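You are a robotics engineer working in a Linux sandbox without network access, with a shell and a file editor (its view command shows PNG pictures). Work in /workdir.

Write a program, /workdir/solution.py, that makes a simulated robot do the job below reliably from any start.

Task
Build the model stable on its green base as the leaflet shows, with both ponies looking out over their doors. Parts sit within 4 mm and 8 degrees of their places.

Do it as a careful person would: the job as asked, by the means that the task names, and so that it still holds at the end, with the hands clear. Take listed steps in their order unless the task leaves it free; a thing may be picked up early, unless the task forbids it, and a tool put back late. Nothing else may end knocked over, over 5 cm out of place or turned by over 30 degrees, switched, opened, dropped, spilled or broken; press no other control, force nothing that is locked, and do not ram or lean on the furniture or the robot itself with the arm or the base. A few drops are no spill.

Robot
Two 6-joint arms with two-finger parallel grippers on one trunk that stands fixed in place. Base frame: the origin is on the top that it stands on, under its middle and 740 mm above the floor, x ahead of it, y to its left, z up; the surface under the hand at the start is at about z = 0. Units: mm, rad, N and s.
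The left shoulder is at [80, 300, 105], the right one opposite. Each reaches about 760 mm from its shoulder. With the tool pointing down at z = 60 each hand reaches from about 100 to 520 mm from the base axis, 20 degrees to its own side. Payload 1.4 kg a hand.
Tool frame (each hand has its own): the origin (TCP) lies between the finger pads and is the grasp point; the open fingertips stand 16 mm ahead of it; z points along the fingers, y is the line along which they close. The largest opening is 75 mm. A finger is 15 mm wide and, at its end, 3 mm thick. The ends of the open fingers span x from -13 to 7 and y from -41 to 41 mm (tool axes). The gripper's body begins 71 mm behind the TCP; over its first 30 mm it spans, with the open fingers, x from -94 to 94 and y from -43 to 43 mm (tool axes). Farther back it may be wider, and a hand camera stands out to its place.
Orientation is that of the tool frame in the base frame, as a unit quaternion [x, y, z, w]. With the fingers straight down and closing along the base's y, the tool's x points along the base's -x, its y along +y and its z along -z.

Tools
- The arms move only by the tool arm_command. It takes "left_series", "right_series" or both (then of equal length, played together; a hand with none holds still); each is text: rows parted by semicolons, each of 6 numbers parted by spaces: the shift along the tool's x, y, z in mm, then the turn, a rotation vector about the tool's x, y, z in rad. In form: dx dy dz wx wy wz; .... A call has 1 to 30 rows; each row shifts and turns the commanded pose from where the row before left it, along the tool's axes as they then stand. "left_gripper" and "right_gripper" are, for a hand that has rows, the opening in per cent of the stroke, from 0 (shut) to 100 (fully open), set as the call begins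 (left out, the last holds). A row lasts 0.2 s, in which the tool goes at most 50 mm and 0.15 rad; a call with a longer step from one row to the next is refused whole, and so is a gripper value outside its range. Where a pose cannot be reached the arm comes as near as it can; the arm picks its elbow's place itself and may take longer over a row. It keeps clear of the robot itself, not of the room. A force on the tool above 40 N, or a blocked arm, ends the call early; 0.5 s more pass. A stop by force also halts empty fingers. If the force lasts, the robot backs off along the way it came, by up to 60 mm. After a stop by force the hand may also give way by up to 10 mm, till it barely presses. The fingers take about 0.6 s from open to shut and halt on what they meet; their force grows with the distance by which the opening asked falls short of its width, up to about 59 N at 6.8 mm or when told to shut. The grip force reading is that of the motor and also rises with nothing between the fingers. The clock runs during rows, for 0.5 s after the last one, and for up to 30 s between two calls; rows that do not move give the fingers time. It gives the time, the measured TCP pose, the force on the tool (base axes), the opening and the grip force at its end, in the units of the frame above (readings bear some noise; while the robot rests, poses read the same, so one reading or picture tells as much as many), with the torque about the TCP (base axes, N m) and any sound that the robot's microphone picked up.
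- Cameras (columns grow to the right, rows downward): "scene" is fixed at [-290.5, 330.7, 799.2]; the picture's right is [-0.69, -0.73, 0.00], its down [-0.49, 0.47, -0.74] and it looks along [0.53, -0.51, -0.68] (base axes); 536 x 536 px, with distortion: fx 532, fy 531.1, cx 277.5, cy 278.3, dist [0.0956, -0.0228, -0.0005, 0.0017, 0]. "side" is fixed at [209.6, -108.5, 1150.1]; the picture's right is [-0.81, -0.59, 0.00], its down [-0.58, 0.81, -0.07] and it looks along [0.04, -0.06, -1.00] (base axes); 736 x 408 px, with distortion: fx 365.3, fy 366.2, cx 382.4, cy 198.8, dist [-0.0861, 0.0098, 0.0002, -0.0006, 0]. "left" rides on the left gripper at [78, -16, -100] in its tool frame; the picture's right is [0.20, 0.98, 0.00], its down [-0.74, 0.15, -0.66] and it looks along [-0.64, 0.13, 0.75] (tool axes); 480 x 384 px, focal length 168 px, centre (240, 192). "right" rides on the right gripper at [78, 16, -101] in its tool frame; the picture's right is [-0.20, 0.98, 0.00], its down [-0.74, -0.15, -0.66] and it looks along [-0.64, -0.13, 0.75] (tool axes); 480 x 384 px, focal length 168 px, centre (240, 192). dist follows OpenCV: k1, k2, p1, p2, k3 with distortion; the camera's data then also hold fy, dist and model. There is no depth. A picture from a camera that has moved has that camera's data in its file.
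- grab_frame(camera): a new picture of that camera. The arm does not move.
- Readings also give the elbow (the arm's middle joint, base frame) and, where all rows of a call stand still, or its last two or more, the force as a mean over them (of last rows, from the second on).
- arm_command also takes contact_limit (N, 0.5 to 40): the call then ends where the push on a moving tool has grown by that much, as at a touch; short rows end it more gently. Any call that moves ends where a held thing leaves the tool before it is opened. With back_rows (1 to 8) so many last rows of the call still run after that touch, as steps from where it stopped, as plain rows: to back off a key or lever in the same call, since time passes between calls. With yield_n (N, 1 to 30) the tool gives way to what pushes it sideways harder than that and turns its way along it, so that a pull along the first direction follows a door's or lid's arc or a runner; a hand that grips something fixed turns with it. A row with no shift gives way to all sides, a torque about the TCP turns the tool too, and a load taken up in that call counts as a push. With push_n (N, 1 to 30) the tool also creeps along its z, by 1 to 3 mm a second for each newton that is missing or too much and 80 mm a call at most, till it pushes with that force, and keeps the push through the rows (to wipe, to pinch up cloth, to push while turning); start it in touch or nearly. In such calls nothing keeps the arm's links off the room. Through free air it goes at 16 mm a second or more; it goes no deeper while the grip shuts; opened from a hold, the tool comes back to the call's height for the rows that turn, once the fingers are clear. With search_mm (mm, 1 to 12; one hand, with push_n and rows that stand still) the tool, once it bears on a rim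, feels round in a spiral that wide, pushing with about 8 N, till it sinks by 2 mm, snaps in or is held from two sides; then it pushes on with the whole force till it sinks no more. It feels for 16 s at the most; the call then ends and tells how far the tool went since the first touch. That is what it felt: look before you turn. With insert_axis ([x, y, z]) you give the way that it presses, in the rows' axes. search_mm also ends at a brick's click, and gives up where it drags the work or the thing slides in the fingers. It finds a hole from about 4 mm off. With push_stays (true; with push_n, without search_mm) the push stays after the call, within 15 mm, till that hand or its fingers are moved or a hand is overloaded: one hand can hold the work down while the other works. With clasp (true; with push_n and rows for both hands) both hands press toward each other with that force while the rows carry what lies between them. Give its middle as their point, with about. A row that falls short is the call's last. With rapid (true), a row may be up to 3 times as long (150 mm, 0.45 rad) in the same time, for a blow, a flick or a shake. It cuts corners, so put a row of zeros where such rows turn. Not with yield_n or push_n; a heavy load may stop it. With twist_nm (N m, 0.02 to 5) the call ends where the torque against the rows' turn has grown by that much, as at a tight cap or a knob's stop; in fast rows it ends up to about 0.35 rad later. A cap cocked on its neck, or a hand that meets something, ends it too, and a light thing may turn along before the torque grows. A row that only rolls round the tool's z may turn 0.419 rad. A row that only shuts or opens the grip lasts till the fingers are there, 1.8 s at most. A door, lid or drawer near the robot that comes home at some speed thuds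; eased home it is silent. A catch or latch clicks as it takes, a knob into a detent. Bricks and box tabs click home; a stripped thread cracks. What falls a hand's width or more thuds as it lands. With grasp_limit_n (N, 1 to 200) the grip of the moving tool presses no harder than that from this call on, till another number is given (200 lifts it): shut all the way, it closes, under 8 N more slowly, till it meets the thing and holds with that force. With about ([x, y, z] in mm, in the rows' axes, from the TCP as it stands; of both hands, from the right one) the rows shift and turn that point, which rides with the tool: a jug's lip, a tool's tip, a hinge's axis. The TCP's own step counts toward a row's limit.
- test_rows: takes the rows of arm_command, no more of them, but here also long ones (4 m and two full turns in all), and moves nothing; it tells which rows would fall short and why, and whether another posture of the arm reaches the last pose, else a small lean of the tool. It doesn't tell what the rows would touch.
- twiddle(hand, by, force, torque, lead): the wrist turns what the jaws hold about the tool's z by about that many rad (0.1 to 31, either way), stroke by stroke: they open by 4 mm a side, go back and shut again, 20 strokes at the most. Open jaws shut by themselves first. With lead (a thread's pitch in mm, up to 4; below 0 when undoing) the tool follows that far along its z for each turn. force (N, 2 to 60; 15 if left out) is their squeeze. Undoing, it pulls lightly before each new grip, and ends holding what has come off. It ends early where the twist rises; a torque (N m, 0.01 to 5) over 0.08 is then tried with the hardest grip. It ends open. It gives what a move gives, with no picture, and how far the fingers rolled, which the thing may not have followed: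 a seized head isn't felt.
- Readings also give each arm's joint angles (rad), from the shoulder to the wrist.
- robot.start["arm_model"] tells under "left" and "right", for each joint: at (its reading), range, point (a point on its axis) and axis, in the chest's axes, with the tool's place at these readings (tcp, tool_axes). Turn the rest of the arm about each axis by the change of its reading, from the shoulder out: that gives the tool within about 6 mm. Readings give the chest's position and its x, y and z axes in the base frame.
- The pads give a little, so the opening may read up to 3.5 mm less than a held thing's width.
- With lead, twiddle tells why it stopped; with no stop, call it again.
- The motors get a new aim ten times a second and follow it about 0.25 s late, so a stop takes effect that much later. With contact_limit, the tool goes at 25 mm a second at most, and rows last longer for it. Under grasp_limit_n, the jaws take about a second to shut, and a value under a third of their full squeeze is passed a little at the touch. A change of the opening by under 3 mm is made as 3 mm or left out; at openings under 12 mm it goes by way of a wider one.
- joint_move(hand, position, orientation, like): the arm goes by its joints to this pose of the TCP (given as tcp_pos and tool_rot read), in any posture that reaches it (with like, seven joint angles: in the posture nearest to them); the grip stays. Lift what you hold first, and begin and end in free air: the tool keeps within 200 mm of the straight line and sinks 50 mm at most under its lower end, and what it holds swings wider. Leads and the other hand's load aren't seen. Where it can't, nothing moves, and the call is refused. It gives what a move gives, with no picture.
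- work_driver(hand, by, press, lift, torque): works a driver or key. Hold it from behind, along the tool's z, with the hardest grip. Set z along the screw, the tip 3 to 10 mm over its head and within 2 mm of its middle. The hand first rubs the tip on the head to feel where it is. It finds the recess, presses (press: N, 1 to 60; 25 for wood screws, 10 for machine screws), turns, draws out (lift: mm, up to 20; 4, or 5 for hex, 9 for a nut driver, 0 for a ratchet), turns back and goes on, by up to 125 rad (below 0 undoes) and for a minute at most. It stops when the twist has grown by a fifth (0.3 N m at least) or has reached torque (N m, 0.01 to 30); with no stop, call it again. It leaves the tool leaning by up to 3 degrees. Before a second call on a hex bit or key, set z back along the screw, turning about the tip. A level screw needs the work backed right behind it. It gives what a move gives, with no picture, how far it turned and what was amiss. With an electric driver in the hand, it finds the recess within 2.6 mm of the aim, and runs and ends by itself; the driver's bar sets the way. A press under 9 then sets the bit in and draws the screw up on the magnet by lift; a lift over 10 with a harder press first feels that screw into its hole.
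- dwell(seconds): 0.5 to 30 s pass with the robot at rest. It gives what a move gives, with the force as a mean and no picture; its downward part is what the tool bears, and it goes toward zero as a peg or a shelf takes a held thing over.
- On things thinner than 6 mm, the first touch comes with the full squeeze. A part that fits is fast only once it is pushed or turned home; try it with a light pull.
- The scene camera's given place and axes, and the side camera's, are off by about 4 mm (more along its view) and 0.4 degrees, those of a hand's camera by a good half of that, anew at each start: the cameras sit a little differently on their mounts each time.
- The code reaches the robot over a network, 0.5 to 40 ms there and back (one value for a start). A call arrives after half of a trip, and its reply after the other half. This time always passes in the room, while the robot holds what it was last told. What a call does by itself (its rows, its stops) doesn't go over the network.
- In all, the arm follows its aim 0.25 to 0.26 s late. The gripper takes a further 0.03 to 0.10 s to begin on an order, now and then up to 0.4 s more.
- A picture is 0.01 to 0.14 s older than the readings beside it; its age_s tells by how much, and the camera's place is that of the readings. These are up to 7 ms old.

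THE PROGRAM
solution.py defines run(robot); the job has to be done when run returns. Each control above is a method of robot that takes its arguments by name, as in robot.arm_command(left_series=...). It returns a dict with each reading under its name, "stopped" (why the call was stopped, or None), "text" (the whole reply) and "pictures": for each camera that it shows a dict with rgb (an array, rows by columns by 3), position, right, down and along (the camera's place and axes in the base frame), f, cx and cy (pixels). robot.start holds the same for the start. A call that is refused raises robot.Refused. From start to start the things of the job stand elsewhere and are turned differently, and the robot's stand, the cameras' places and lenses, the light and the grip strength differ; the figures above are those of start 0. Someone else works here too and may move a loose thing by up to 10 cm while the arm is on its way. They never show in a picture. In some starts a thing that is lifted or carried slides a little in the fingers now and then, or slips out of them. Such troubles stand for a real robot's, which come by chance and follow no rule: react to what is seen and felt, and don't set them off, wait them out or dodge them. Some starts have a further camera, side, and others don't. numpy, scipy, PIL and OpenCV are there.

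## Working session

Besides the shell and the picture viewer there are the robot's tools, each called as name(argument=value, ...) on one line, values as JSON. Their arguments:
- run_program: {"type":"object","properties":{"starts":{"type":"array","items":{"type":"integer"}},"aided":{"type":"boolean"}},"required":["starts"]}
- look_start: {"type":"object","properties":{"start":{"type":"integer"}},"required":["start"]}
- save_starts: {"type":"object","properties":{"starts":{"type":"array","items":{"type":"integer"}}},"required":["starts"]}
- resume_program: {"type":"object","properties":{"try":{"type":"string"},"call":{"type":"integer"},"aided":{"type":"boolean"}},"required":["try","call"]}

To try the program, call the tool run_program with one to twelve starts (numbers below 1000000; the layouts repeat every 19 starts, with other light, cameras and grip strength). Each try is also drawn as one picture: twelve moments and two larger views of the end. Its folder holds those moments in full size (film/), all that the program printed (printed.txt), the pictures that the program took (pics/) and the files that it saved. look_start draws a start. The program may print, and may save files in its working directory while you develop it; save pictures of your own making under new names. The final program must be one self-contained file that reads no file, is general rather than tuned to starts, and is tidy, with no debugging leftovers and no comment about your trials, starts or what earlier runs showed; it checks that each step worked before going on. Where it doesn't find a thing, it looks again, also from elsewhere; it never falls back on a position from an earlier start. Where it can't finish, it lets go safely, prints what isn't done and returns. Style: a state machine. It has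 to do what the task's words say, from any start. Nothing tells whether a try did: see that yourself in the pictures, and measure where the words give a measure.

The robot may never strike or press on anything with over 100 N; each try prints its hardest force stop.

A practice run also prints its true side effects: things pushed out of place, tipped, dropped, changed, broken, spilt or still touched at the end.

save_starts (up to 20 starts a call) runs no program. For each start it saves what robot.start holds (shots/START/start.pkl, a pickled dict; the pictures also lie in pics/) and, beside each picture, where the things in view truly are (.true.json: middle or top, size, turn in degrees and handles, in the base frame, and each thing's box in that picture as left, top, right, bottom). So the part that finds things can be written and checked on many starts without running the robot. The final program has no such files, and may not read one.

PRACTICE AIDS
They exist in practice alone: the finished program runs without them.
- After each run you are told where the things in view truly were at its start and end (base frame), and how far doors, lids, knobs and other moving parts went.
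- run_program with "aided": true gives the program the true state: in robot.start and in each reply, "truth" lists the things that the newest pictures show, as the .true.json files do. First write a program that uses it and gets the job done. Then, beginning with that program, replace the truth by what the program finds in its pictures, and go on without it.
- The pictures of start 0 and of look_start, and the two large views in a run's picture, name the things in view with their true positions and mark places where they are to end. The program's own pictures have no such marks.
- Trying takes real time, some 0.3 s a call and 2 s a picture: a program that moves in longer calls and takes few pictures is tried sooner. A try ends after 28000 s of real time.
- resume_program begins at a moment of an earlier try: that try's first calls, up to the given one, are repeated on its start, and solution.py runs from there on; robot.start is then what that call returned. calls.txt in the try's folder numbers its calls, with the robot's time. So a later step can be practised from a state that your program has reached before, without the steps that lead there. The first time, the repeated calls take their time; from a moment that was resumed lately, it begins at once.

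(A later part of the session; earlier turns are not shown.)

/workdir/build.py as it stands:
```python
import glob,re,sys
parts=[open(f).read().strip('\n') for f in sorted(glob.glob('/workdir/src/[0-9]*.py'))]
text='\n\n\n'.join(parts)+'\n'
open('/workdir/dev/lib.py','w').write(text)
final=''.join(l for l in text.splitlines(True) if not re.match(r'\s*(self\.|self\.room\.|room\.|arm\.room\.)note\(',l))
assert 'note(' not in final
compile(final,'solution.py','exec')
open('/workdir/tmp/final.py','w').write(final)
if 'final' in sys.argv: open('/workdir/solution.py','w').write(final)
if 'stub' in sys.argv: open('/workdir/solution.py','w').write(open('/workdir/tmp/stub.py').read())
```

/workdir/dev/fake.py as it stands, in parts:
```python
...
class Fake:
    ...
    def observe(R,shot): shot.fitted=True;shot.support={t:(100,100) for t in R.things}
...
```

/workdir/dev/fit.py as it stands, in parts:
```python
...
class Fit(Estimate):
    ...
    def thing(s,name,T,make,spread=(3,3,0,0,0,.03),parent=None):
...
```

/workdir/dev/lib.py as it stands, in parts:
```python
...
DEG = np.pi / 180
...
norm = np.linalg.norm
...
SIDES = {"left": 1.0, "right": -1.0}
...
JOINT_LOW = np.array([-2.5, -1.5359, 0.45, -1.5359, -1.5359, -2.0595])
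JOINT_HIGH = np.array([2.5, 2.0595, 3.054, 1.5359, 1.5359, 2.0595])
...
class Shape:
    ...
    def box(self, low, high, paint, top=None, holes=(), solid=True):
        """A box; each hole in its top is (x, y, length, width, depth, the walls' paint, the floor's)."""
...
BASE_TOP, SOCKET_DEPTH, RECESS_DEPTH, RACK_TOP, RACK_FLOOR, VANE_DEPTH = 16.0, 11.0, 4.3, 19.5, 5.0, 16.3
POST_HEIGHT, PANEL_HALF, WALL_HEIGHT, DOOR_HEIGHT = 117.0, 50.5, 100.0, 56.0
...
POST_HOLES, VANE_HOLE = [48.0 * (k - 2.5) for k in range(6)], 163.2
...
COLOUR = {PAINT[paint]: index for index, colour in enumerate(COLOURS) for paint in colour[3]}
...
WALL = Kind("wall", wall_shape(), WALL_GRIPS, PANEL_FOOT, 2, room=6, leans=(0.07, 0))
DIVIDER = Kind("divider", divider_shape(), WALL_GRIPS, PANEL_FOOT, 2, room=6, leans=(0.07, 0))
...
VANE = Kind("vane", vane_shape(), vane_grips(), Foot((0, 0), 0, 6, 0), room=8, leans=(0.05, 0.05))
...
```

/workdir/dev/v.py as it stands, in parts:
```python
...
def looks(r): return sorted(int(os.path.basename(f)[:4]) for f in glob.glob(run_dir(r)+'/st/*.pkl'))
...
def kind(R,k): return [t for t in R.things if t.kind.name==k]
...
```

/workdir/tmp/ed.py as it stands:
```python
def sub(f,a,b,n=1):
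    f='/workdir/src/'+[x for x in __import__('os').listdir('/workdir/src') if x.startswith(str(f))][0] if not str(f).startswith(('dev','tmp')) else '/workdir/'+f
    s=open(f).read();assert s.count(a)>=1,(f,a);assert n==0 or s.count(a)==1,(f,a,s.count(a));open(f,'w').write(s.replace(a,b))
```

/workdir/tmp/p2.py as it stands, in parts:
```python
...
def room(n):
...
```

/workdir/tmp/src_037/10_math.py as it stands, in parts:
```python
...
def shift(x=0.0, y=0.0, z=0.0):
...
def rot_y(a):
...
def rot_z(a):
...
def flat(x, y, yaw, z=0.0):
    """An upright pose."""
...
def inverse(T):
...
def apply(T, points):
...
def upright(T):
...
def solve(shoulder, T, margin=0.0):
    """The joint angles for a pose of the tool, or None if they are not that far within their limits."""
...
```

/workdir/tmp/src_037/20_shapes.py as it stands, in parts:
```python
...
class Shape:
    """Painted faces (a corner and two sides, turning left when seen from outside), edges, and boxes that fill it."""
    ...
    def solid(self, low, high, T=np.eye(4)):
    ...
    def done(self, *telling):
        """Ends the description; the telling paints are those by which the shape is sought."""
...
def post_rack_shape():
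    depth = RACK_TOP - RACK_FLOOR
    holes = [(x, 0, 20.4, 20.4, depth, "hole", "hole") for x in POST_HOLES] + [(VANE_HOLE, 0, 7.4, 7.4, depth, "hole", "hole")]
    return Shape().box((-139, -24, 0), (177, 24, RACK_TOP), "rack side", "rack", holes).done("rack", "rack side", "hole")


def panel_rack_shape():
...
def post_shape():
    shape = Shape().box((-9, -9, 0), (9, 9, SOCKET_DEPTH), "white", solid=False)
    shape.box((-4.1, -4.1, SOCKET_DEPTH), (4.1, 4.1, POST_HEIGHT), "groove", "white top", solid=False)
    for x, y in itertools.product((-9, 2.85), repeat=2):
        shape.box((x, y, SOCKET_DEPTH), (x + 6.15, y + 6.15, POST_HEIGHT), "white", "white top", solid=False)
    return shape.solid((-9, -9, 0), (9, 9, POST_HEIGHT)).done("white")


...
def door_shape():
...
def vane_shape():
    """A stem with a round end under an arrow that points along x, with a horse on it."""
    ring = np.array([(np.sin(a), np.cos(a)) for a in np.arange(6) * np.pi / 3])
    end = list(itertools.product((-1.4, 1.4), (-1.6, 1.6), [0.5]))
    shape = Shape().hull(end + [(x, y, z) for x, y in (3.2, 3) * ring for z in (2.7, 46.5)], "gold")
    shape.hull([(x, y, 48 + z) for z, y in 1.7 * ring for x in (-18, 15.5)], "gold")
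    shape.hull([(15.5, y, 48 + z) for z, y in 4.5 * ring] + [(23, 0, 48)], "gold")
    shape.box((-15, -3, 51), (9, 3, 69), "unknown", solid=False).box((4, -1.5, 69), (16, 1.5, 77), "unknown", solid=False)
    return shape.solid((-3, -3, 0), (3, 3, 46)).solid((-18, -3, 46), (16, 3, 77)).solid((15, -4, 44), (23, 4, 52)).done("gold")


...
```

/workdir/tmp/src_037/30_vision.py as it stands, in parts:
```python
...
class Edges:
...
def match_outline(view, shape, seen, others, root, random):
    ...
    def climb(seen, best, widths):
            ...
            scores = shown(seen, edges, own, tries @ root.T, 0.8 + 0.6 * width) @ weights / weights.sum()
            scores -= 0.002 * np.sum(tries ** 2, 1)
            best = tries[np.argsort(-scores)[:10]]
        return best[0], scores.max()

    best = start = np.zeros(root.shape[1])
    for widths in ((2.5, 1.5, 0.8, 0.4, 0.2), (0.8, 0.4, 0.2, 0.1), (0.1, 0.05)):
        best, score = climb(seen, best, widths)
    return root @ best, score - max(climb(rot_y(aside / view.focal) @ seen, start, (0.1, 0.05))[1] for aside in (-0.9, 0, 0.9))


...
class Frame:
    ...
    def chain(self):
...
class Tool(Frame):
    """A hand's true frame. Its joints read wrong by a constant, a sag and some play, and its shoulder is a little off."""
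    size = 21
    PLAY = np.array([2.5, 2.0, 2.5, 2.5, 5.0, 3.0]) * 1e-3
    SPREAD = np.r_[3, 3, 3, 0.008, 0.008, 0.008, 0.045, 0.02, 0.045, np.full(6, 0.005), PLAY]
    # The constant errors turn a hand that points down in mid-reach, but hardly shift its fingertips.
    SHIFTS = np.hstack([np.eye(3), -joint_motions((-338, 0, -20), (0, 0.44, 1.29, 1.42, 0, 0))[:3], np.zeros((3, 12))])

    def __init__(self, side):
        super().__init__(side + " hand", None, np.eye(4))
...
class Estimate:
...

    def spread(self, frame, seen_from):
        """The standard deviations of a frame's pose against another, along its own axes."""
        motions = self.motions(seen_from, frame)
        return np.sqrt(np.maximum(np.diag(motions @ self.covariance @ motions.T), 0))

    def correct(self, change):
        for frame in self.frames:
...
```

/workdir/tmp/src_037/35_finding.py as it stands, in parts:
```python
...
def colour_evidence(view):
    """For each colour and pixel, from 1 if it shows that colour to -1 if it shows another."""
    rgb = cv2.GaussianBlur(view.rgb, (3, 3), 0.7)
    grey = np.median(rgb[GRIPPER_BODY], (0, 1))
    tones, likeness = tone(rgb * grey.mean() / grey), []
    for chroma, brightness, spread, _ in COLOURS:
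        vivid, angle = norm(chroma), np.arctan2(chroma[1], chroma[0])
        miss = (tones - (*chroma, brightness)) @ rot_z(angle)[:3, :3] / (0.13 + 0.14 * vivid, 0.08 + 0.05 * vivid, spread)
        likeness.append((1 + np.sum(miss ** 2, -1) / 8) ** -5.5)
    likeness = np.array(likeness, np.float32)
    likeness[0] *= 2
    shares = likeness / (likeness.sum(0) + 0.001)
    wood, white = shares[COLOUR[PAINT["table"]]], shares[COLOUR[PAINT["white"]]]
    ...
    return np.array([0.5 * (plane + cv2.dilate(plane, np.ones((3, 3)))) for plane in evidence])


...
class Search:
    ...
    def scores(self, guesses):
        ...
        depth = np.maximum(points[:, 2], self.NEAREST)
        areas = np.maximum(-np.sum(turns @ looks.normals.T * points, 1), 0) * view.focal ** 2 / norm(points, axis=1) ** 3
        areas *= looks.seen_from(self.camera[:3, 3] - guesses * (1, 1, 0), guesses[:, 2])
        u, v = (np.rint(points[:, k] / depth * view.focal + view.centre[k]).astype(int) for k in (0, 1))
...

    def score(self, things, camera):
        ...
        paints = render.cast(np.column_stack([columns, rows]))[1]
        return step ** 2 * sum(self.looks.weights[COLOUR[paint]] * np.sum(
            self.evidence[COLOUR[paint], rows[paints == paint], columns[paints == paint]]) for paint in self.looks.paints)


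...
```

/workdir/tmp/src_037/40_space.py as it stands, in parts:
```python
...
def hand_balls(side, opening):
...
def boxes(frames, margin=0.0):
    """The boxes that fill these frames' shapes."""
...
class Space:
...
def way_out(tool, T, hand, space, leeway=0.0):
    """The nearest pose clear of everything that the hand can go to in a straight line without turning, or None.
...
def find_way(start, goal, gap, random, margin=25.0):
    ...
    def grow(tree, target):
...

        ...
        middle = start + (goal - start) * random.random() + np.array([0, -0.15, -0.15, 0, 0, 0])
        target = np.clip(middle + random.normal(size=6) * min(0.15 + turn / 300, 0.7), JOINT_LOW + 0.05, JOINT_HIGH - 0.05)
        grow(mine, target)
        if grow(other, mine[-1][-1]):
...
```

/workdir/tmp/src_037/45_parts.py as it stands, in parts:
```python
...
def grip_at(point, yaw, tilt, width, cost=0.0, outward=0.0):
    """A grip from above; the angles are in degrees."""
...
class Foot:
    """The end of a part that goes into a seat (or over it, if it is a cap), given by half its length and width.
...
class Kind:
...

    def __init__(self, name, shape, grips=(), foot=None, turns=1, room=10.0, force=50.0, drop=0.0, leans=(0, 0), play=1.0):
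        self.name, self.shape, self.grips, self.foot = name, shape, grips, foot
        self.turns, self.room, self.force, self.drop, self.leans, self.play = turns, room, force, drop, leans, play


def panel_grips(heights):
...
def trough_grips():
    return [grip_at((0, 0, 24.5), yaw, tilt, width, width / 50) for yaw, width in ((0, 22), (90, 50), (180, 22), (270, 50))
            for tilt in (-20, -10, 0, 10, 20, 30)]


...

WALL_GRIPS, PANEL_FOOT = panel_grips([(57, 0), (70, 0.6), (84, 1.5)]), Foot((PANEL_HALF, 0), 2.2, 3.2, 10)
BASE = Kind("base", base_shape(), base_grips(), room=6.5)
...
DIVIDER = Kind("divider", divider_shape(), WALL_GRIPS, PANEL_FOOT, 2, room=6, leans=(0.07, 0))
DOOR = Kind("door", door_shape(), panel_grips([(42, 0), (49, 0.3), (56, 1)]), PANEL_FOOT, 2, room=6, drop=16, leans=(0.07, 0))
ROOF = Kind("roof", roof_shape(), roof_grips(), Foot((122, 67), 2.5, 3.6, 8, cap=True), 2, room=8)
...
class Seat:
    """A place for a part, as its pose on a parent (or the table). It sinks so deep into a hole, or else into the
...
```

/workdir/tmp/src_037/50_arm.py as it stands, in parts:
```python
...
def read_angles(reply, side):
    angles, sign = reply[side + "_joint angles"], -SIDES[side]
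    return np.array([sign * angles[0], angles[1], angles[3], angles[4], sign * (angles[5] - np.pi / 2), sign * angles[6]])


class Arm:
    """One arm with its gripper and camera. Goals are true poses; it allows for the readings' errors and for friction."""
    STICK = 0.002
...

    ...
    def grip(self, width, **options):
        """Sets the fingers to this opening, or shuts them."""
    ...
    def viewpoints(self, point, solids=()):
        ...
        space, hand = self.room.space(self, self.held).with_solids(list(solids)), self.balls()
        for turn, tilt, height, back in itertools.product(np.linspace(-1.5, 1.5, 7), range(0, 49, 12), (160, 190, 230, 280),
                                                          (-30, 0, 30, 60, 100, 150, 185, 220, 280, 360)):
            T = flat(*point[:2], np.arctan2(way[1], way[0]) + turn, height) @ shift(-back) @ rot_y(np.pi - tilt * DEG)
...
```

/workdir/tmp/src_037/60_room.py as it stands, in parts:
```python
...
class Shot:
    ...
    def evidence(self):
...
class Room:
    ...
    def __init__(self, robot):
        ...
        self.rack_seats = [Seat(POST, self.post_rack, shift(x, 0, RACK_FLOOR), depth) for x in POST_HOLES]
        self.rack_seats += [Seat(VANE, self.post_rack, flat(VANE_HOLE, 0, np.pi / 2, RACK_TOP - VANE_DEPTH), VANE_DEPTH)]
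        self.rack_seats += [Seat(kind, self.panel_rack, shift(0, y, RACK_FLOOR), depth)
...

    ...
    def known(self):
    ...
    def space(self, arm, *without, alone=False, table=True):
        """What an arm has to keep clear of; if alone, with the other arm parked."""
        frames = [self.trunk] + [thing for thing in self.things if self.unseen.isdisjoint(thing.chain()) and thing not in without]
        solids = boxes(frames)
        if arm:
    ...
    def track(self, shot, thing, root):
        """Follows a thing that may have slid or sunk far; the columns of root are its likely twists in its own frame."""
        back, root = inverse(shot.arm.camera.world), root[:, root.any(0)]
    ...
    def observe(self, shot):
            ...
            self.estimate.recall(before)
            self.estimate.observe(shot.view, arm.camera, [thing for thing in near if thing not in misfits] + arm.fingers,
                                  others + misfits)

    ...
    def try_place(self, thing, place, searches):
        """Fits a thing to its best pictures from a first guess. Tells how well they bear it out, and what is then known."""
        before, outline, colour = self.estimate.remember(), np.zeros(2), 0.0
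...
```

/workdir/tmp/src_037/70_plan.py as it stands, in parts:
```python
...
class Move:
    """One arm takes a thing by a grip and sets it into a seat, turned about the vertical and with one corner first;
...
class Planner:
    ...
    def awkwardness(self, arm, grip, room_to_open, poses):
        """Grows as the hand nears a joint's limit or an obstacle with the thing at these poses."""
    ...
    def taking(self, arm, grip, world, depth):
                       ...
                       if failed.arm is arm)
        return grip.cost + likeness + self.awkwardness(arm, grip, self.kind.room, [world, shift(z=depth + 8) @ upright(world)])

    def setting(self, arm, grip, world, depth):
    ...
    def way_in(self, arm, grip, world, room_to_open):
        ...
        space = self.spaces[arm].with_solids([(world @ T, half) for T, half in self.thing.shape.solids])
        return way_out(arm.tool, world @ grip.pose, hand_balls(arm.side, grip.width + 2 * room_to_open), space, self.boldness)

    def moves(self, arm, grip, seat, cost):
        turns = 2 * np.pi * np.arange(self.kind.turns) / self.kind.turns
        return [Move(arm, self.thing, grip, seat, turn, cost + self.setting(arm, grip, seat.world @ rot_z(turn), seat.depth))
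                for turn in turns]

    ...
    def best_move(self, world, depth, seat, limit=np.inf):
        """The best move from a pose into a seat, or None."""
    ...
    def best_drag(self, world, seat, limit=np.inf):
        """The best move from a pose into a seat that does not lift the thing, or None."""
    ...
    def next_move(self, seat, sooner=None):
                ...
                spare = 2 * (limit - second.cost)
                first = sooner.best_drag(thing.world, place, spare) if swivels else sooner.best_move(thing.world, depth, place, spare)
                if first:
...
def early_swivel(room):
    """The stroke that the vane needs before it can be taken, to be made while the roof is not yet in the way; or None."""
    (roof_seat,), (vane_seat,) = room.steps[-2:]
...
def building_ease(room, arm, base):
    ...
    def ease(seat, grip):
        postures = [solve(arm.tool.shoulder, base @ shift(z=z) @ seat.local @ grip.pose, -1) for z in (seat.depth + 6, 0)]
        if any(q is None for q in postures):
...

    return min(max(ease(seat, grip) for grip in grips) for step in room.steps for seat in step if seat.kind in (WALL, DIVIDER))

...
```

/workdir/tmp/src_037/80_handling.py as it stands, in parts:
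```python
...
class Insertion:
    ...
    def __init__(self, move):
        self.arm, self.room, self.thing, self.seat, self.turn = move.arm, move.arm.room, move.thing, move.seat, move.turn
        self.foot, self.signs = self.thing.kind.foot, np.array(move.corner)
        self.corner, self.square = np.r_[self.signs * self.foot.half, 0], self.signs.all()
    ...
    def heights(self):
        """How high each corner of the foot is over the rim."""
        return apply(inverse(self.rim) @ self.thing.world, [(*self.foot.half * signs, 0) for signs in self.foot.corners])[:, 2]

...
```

```bash
cd /workdir && ./r - <<'E'
from ed import sub
sub(30,'''    def spread(self, frame, seen_from):
        """The standard deviations of a frame's pose against another, along its own axes."""
        motions = self.motions(seen_from, frame)
        return np.sqrt(np.maximum(np.diag(motions @ self.covariance @ motions.T), 0))

''','')
sub(20,''' for x in POST_HOLES] + [(VANE_HOLE, 0, 7.4, 7.4, depth, "hole", "hole")]
    return Shape().box((-139, -24, 0), (177, 24, RACK_TOP), "rack side", "rack", holes).done("rack", "rack side", "hole")''',''' for x in POST_HOLES]
    holes += [(VANE_HOLE, 0, 7.4, 7.4, depth, "hole", "hole")]
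    shape = Shape().box((-139, -24, 0), (177, 24, RACK_TOP), "rack side", "rack", holes)
    return shape.done("rack", "rack side", "hole")''')
sub(20,'''solid=False).box((4, -1.5, 69), (16, 1.5, 77), "unknown", solid=False)
    return shape.solid((-3, -3, 0), (3, 3, 46)).solid((-18, -3, 46), (16, 3, 77)).solid((15, -4, 44), (23, 4, 52)).done("gold")''','''solid=False)
    shape.box((4, -1.5, 69), (16, 1.5, 77), "unknown", solid=False)
    shape.solid((-3, -3, 0), (3, 3, 46)).solid((-18, -3, 46), (16, 3, 77)).solid((15, -4, 44), (23, 4, 52))
    return shape.done("gold")''')
sub(30,'''    return root @ best, score - max(climb(rot_y(aside / view.focal) @ seen, start, (0.1, 0.05))[1] for aside in (-0.9, 0, 0.9))''','''    stayed = max(climb(rot_y(aside / view.focal) @ seen, start, (0.1, 0.05))[1] for aside in (-0.9, 0, 0.9))
    return root @ best, score - stayed''')
sub(30,'''Its joints read wrong by a constant, a sag and some play, and its shoulder is a little off."""''','''Its joints read wrong by a constant, a sag and some play; its shoulder is a bit off."""''')
sub(35,'''        miss = (tones - (*chroma, brightness)) @ rot_z(angle)[:3, :3] / (0.13 + 0.14 * vivid, 0.08 + 0.05 * vivid, spread)
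''','''        spreads = 0.13 + 0.14 * vivid, 0.08 + 0.05 * vivid, spread
        miss = (tones - (*chroma, brightness)) @ rot_z(angle)[:3, :3] / spreads
''')
sub(35,'''        areas = np.maximum(-np.sum(turns @ looks.normals.T * points, 1), 0) * view.focal ** 2 / norm(points, axis=1) ** 3
''','''        facing = np.maximum(-np.sum(turns @ looks.normals.T * points, 1), 0)
        areas = facing * view.focal ** 2 / norm(points, axis=1) ** 3
''')
sub(35,'''        return step ** 2 * sum(self.looks.weights[COLOUR[paint]] * np.sum(
            self.evidence[COLOUR[paint], rows[paints == paint], columns[paints == paint]]) for paint in self.looks.paints)''','''        evidence = self.evidence[:, rows, columns]
        return step ** 2 * sum(self.looks.weights[COLOUR[paint]] * evidence[COLOUR[paint], paints == paint].sum()
                               for paint in self.looks.paints)''')
sub(40,'''        target = np.clip(middle + random.normal(size=6) * min(0.15 + turn / 300, 0.7), JOINT_LOW + 0.05, JOINT_HIGH - 0.05)
        grow(mine, target)''','''        target = middle + random.normal(size=6) * min(0.15 + turn / 300, 0.7)
        grow(mine, np.clip(target, JOINT_LOW + 0.05, JOINT_HIGH - 0.05))''')
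sub(45,'''drop=0.0, leans=(0, 0), play=1.0):''','''drop=0.0, leans=(0, 0),
                 play=1.0):''')
sub(45,'''    return [grip_at((0, 0, 24.5), yaw, tilt, width, width / 50) for yaw, width in ((0, 22), (90, 50), (180, 22), (270, 50))
            for tilt in (-20, -10, 0, 10, 20, 30)]''','''    return [grip_at((0, 0, 24.5), yaw + turn, tilt, width, width / 50) for turn in (0, 180)
            for yaw, width in ((0, 22), (90, 50)) for tilt in (-20, -10, 0, 10, 20, 30)]''')
sub(45,'''WALL_GRIPS, PANEL_FOOT = panel_grips([(57, 0), (70, 0.6), (84, 1.5)]), Foot((PANEL_HALF, 0), 2.2, 3.2, 10)''','''WALL_GRIPS, DOOR_GRIPS = panel_grips([(57, 0), (70, 0.6), (84, 1.5)]), panel_grips([(42, 0), (49, 0.3), (56, 1)])
PANEL_FOOT = Foot((PANEL_HALF, 0), 2.2, 3.2, 10)''')
sub(45,'''door_shape(), panel_grips([(42, 0), (49, 0.3), (56, 1)]), PANEL_FOOT''','''door_shape(), DOOR_GRIPS, PANEL_FOOT''')
sub(50,'''    angles, sign = reply[side + "_joint angles"], -SIDES[side]
    return np.array([sign * angles[0], angles[1], angles[3], angles[4], sign * (angles[5] - np.pi / 2), sign * angles[6]])''','''    (yaw, upper, _, elbow, pitch, swing, roll), sign = reply[side + "_joint angles"], -SIDES[side]
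    return np.array([sign * yaw, upper, elbow, pitch, sign * (swing - np.pi / 2), sign * roll])''')
sub(50,'''it allows for the readings' errors and for friction."""''','''it allows for reading errors and friction."""''')
sub(50,'''        for turn, tilt, height, back in itertools.product(np.linspace(-1.5, 1.5, 7), range(0, 49, 12), (160, 190, 230, 280),
                                                          (-30, 0, 30, 60, 100, 150, 185, 220, 280, 360)):''','''        turns, backs = np.linspace(-1.5, 1.5, 7), (-30, 0, 30, 60, 100, 150, 185, 220, 280, 360)
        for turn, tilt, height, back in itertools.product(turns, range(0, 49, 12), (160, 190, 230, 280), backs):''')
sub(60,'''        self.rack_seats += [Seat(VANE, self.post_rack, flat(VANE_HOLE, 0, np.pi / 2, RACK_TOP - VANE_DEPTH), VANE_DEPTH)]''','''        self.rack_seats += [Seat(VANE, self.post_rack, flat(VANE_HOLE, 0, 90 * DEG, RACK_TOP - VANE_DEPTH), VANE_DEPTH)]''')
sub(60,'''        frames = [self.trunk] + [thing for thing in self.things if self.unseen.isdisjoint(thing.chain()) and thing not in without]
        solids = boxes(frames)''','''        seen = [thing for thing in self.things if self.unseen.isdisjoint(thing.chain()) and thing not in without]
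        solids = boxes([self.trunk] + seen)''')
sub(60,'''the columns of root are its likely twists in its own frame."""''','''root's columns are its likely twists in its own frame."""''')
sub(60,'''            self.estimate.observe(shot.view, arm.camera, [thing for thing in near if thing not in misfits] + arm.fingers,
                                  others + misfits)''','''            fitting = [thing for thing in near if thing not in misfits]
            self.estimate.observe(shot.view, arm.camera, fitting + arm.fingers, others + misfits)''')
sub(60,'''Tells how well they bear it out, and what is then known."""''','''Tells its merit, the place, and what is then known."""''')
sub(70,'''        return grip.cost + likeness + self.awkwardness(arm, grip, self.kind.room, [world, shift(z=depth + 8) @ upright(world)])''','''        poses = [world, shift(z=depth + 8) @ upright(world)]
        return grip.cost + likeness + self.awkwardness(arm, grip, self.kind.room, poses)''')
sub(70,'''        return way_out(arm.tool, world @ grip.pose, hand_balls(arm.side, grip.width + 2 * room_to_open), space, self.boldness)''','''        hand = hand_balls(arm.side, grip.width + 2 * room_to_open)
        return way_out(arm.tool, world @ grip.pose, hand, space, self.boldness)''')
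sub(70,'''        return [Move(arm, self.thing, grip, seat, turn, cost + self.setting(arm, grip, seat.world @ rot_z(turn), seat.depth))
                for turn in turns]''','''        costs = [cost + self.setting(arm, grip, seat.world @ rot_z(turn), seat.depth) for turn in turns]
        return [Move(arm, self.thing, grip, seat, *choice) for choice in zip(turns, costs)]''')
sub(70,'''                first = sooner.best_drag(thing.world, place, spare) if swivels else sooner.best_move(thing.world, depth, place, spare)''','''                first = (sooner.best_drag(thing.world, place, spare) if swivels
                         else sooner.best_move(thing.world, depth, place, spare))''')
sub(70,'''"""The stroke that the vane needs before it can be taken, to be made while the roof is not yet in the way; or None."""''','''"""The stroke that the vane needs before it can be taken, made while the roof is not yet in the way; or None."""''')
sub(70,'''        postures = [solve(arm.tool.shoulder, base @ shift(z=z) @ seat.local @ grip.pose, -1) for z in (seat.depth + 6, 0)]''','''        poses = [base @ shift(z=z) @ seat.local @ grip.pose for z in (seat.depth + 6, 0)]
        postures = [solve(arm.tool.shoulder, T, -1) for T in poses]''')
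sub(70,'''    return min(max(ease(seat, grip) for grip in grips) for step in room.steps for seat in step if seat.kind in (WALL, DIVIDER))''','''    seats = [seat for step in room.steps for seat in step if seat.kind in (WALL, DIVIDER)]
    return min(max(ease(seat, grip) for grip in grips) for seat in seats)''')
sub(80,'''        self.arm, self.room, self.thing, self.seat, self.turn = move.arm, move.arm.room, move.thing, move.seat, move.turn
        self.foot, self.signs = self.thing.kind.foot, np.array(move.corner)''','''        self.arm, self.room, self.thing, self.seat = move.arm, move.arm.room, move.thing, move.seat
        self.foot, self.signs, self.turn = self.thing.kind.foot, np.array(move.corner), move.turn''')
sub(80,'''        return apply(inverse(self.rim) @ self.thing.world, [(*self.foot.half * signs, 0) for signs in self.foot.corners])[:, 2]''','''        corners = [(*self.foot.half * signs, 0) for signs in self.foot.corners]
        return apply(inverse(self.rim) @ self.thing.world, corners)[:, 2]''')
E
python build.py; python tmp/lint.py; (./r dev/fake.py 13 & ./r tmp/sv.py 036_start235 037_start269; wait); rm -rf tmp/src_038; cp -r src tmp/src_038
```

```text
2509 lines; []
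036_start235 [] 35s
The stable is built.
13 placed 18 calls 530 pics 395 rows 4644 retries 0 59s 0 [] 
037_start269 [] 33s
```

```bash
cd /workdir && wc -l src/*.py && diff -rq src tmp/src_038; cat build.py; cat solution.py | head -30
```

```text
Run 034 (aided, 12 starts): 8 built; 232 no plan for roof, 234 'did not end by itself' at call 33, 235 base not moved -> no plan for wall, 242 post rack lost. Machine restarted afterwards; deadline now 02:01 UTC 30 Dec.
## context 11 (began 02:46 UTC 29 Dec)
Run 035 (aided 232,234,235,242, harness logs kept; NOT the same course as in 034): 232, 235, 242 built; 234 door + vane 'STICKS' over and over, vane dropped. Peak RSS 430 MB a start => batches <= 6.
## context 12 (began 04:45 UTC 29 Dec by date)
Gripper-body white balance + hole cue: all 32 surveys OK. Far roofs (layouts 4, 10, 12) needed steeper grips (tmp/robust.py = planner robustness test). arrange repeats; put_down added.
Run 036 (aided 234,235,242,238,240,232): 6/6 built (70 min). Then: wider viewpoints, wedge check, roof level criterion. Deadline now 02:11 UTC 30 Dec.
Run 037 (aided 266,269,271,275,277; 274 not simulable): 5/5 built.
   174 src/10_math.py
   230 src/20_shapes.py
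   391 src/30_vision.py
   158 src/35_finding.py
   196 src/40_space.py
   128 src/45_parts.py
   198 src/50_arm.py
   250 src/60_room.py
   238 src/70_plan.py
   384 src/80_handling.py
   162 src/90_job.py
  2509 total
import glob,re,sys
parts=[open(f).read().strip('\n') for f in sorted(glob.glob('/workdir/src/[0-9]*.py'))]
text='\n\n\n'.join(parts)+'\n'
open('/workdir/dev/lib.py','w').write(text)
final=''.join(l for l in text.splitlines(True) if not re.match(r'\s*(self\.|self\.room\.|room\.|arm\.room\.)note\(',l))
assert 'note(' not in final
compile(final,'solution.py','exec')
open('/workdir/tmp/final.py','w').write(final)
if 'final' in sys.argv: open('/workdir/solution.py','w').write(final)
if 'stub' in sys.argv: open('/workdir/solution.py','w').write(open('/workdir/tmp/stub.py').read())
import sys; sys.path.insert(0,'/workdir/dev')
from h import *
def run(robot):
    drive(robot)
```

```bash
cd /workdir
python tmp/lint.py; python build.py final && wc solution.py && md5sum solution.py && grep -n "open(\|pickle\|truth\|import " solution.py | head -30; free -m; df -h /workdir | tail -1; cat src/90_job.py
```

```text
2509 lines; []
  2508  14820 122296 solution.py
cd3b8fcf918880e637b2ceb314c2d277  solution.py
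5:import contextlib
6:import functools
7:import itertools
9:import cv2
10:import numpy as np
11:from scipy.linalg import expm
12:from scipy.spatial import ConvexHull
13:from scipy.spatial.transform import Rotation
               total        used        free      shared  buff/cache   available
Mem:            3984         358        3215          13         669        3625
Swap:              0           0           0
/dev/vda        252G   14G   68G  17% /
# ---------------------------------------------------------------- the job

class Job:
    """The state machine. Each state is a method that does one step and returns the next state, or None at the end."""
    PATIENCE = 8

    def __init__(self, robot):
        self.room = Room(robot)
        self.goal = self.thing = self.move = None
        self.arranged, self.troubles, self.moves, self.setbacks = False, [], 0, 0

    def run(self):
        state = self.survey
        while state:
            state = self.step(state)

    def step(self, state):
        try:
            return state()
        except Trouble as trouble:
            self.room.note("TROUBLE", trouble)
            self.troubles.append(str(trouble))
            if state == self.give_up:
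                return self.report
            return self.recover if len(self.troubles) < self.PATIENCE else self.give_up

    @property
    def carrier(self):
        return next((arm for arm in self.room.arms if arm.held), None)

    def survey(self):
        """Finds all that is lost."""
        room = self.room
        survey(room)
        needed = room.lost - {room.leaflet}
        if needed:
            raise Trouble("not found: " + ", ".join(sorted(thing.name for thing in needed)))
        return self.onward()

    def onward(self):
        if not self.arranged:
            return self.arrange
        return self.place if self.carrier else self.choose

    def arrange(self):
        """Slides the base to where there is room to build on it."""
        room, self.move = self.room, None
        inspect(room, room.base)
        self.moves += 1
        self.move = base_move(room) if self.moves < 5 else None
        if self.move:
            room.use(self.move.arm)
            slide_base(self.move)
        self.arranged = not self.move or rehearse(room, room.base.world, IMPOSSIBLE) < IMPOSSIBLE
        return self.onward()

    def choose(self):
        """Takes up the next place and its part."""
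        seat, self.thing = next_goal(self.room) or (None, None)
        if seat is not self.goal:
            self.goal, self.troubles, self.moves = seat, [], 0
        if seat is None:
            return self.finish
        self.moves += 1
        if self.moves > 2 * self.PATIENCE:
            raise Trouble(f"the {self.thing.name} gets no nearer to its place")
        return self.prepare if self.thing is self.room.roof and self.moves < 4 else self.plan

    def prepare(self):
        """Turns the vane, if need be, so that it can be taken once the roof is on."""
        self.move = None
        inspect(self.room, self.room.vane)
        self.move = early_swivel(self.room)
        return self.turn if self.move else self.plan

    def plan(self):
        self.move = None
        inspect(self.room, self.thing)
        moves = (Planner(self.room, self.thing, boldness).next_move(self.goal) for boldness in (0, 0.35, 0.7))
        self.move = move = next(filter(None, moves), None)
        if move is None:
            raise Trouble(f"no hand can bring the {self.thing.name} to its place")
        self.room.note("=====", self.thing, self.goal.local[:2, 3], move.arm.side, move.seat is self.goal, inverse(move.grip.pose), move.cost)
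        return self.turn if move.dragged else self.pick

    def turn(self):
        self.room.note("===== swivel False", self.move.cost)
        self.room.use(self.move.arm)
        swivel(self.move)
        return self.check

    def pick(self):
        self.room.use(self.move.arm)
        self.setbacks = 0
        pick_up(self.move)
        return self.place

    def place(self):
        """Sets the part in. If it keeps failing with this hold, sets it aside to be taken anew."""
        arm, planner = self.room.use(self.carrier), Planner(self.room, self.thing, 1)
        move = planner.onward(arm, [self.move.seat] * (self.setbacks < 2))
        move = move or planner.onward(arm, planner.resting_places(self.goal))
        if move is None:
            raise Trouble(f"there is no place for the {self.thing.name}")
        self.room.note("ASIDE" if move.seat is not self.move.seat else "set")
        self.move = move
        Insertion(move).run()
        return self.check

    def check(self):
        """Makes sure that the part sits in its seat; if it does not, it is to be taken again from where it is."""
        arm, thing, seat = self.room.use(self.move.arm), self.move.thing, self.move.seat
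        if seat.parent is not None and not sits_well(arm, thing):
            thing.seat = Seat(thing.kind, seat.parent, thing.local, seat.depth, seat.between)
            raise Trouble(f"the {thing.name} does not sit well")
        return self.choose

    def recover(self):
        """Frees the hands from whatever they touch and looks again."""
        room, move = self.room, self.move
        if move:
            move.thing.failures.append(move)
        self.setbacks += 1
        for arm in room.arms:
            if arm.held and arm.opening < EMPTY:
                room.lose(arm.held)
                arm.held = None
            if arm.shut and not arm.held:
                arm.release()
            arm.withdraw()
        if room.lost - {room.leaflet}:
            return self.survey
        if self.carrier and move.seat.parent:
            inspect(room, move.seat.parent, self.carrier)
        return self.onward()

    def give_up(self):
        """Sets what is held aside, or else down on the table, and opens the fingers."""
        self.setbacks = self.PATIENCE
        for let_down in (self.place, lambda: put_down(self.carrier)):
            with contextlib.suppress(Trouble):
                if self.carrier and self.carrier.opening > EMPTY:
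                    self.carrier.withdraw()
                    let_down()
        for arm in self.room.arms:
            if arm.shut:
                arm.release()
        return self.finish

    def finish(self):
        with contextlib.suppress(Trouble):
            for arm in self.room.arms:
                arm.park()
        return self.report

    def report(self):
        missing = [seat.kind.name for step in self.room.steps for seat in self.room.vacant(step)]
        print(f"Not in place: {', '.join(missing)} ({self.troubles[-1]})." if missing else "The stable is built.")


def run(robot):
    Job(robot).run()
```

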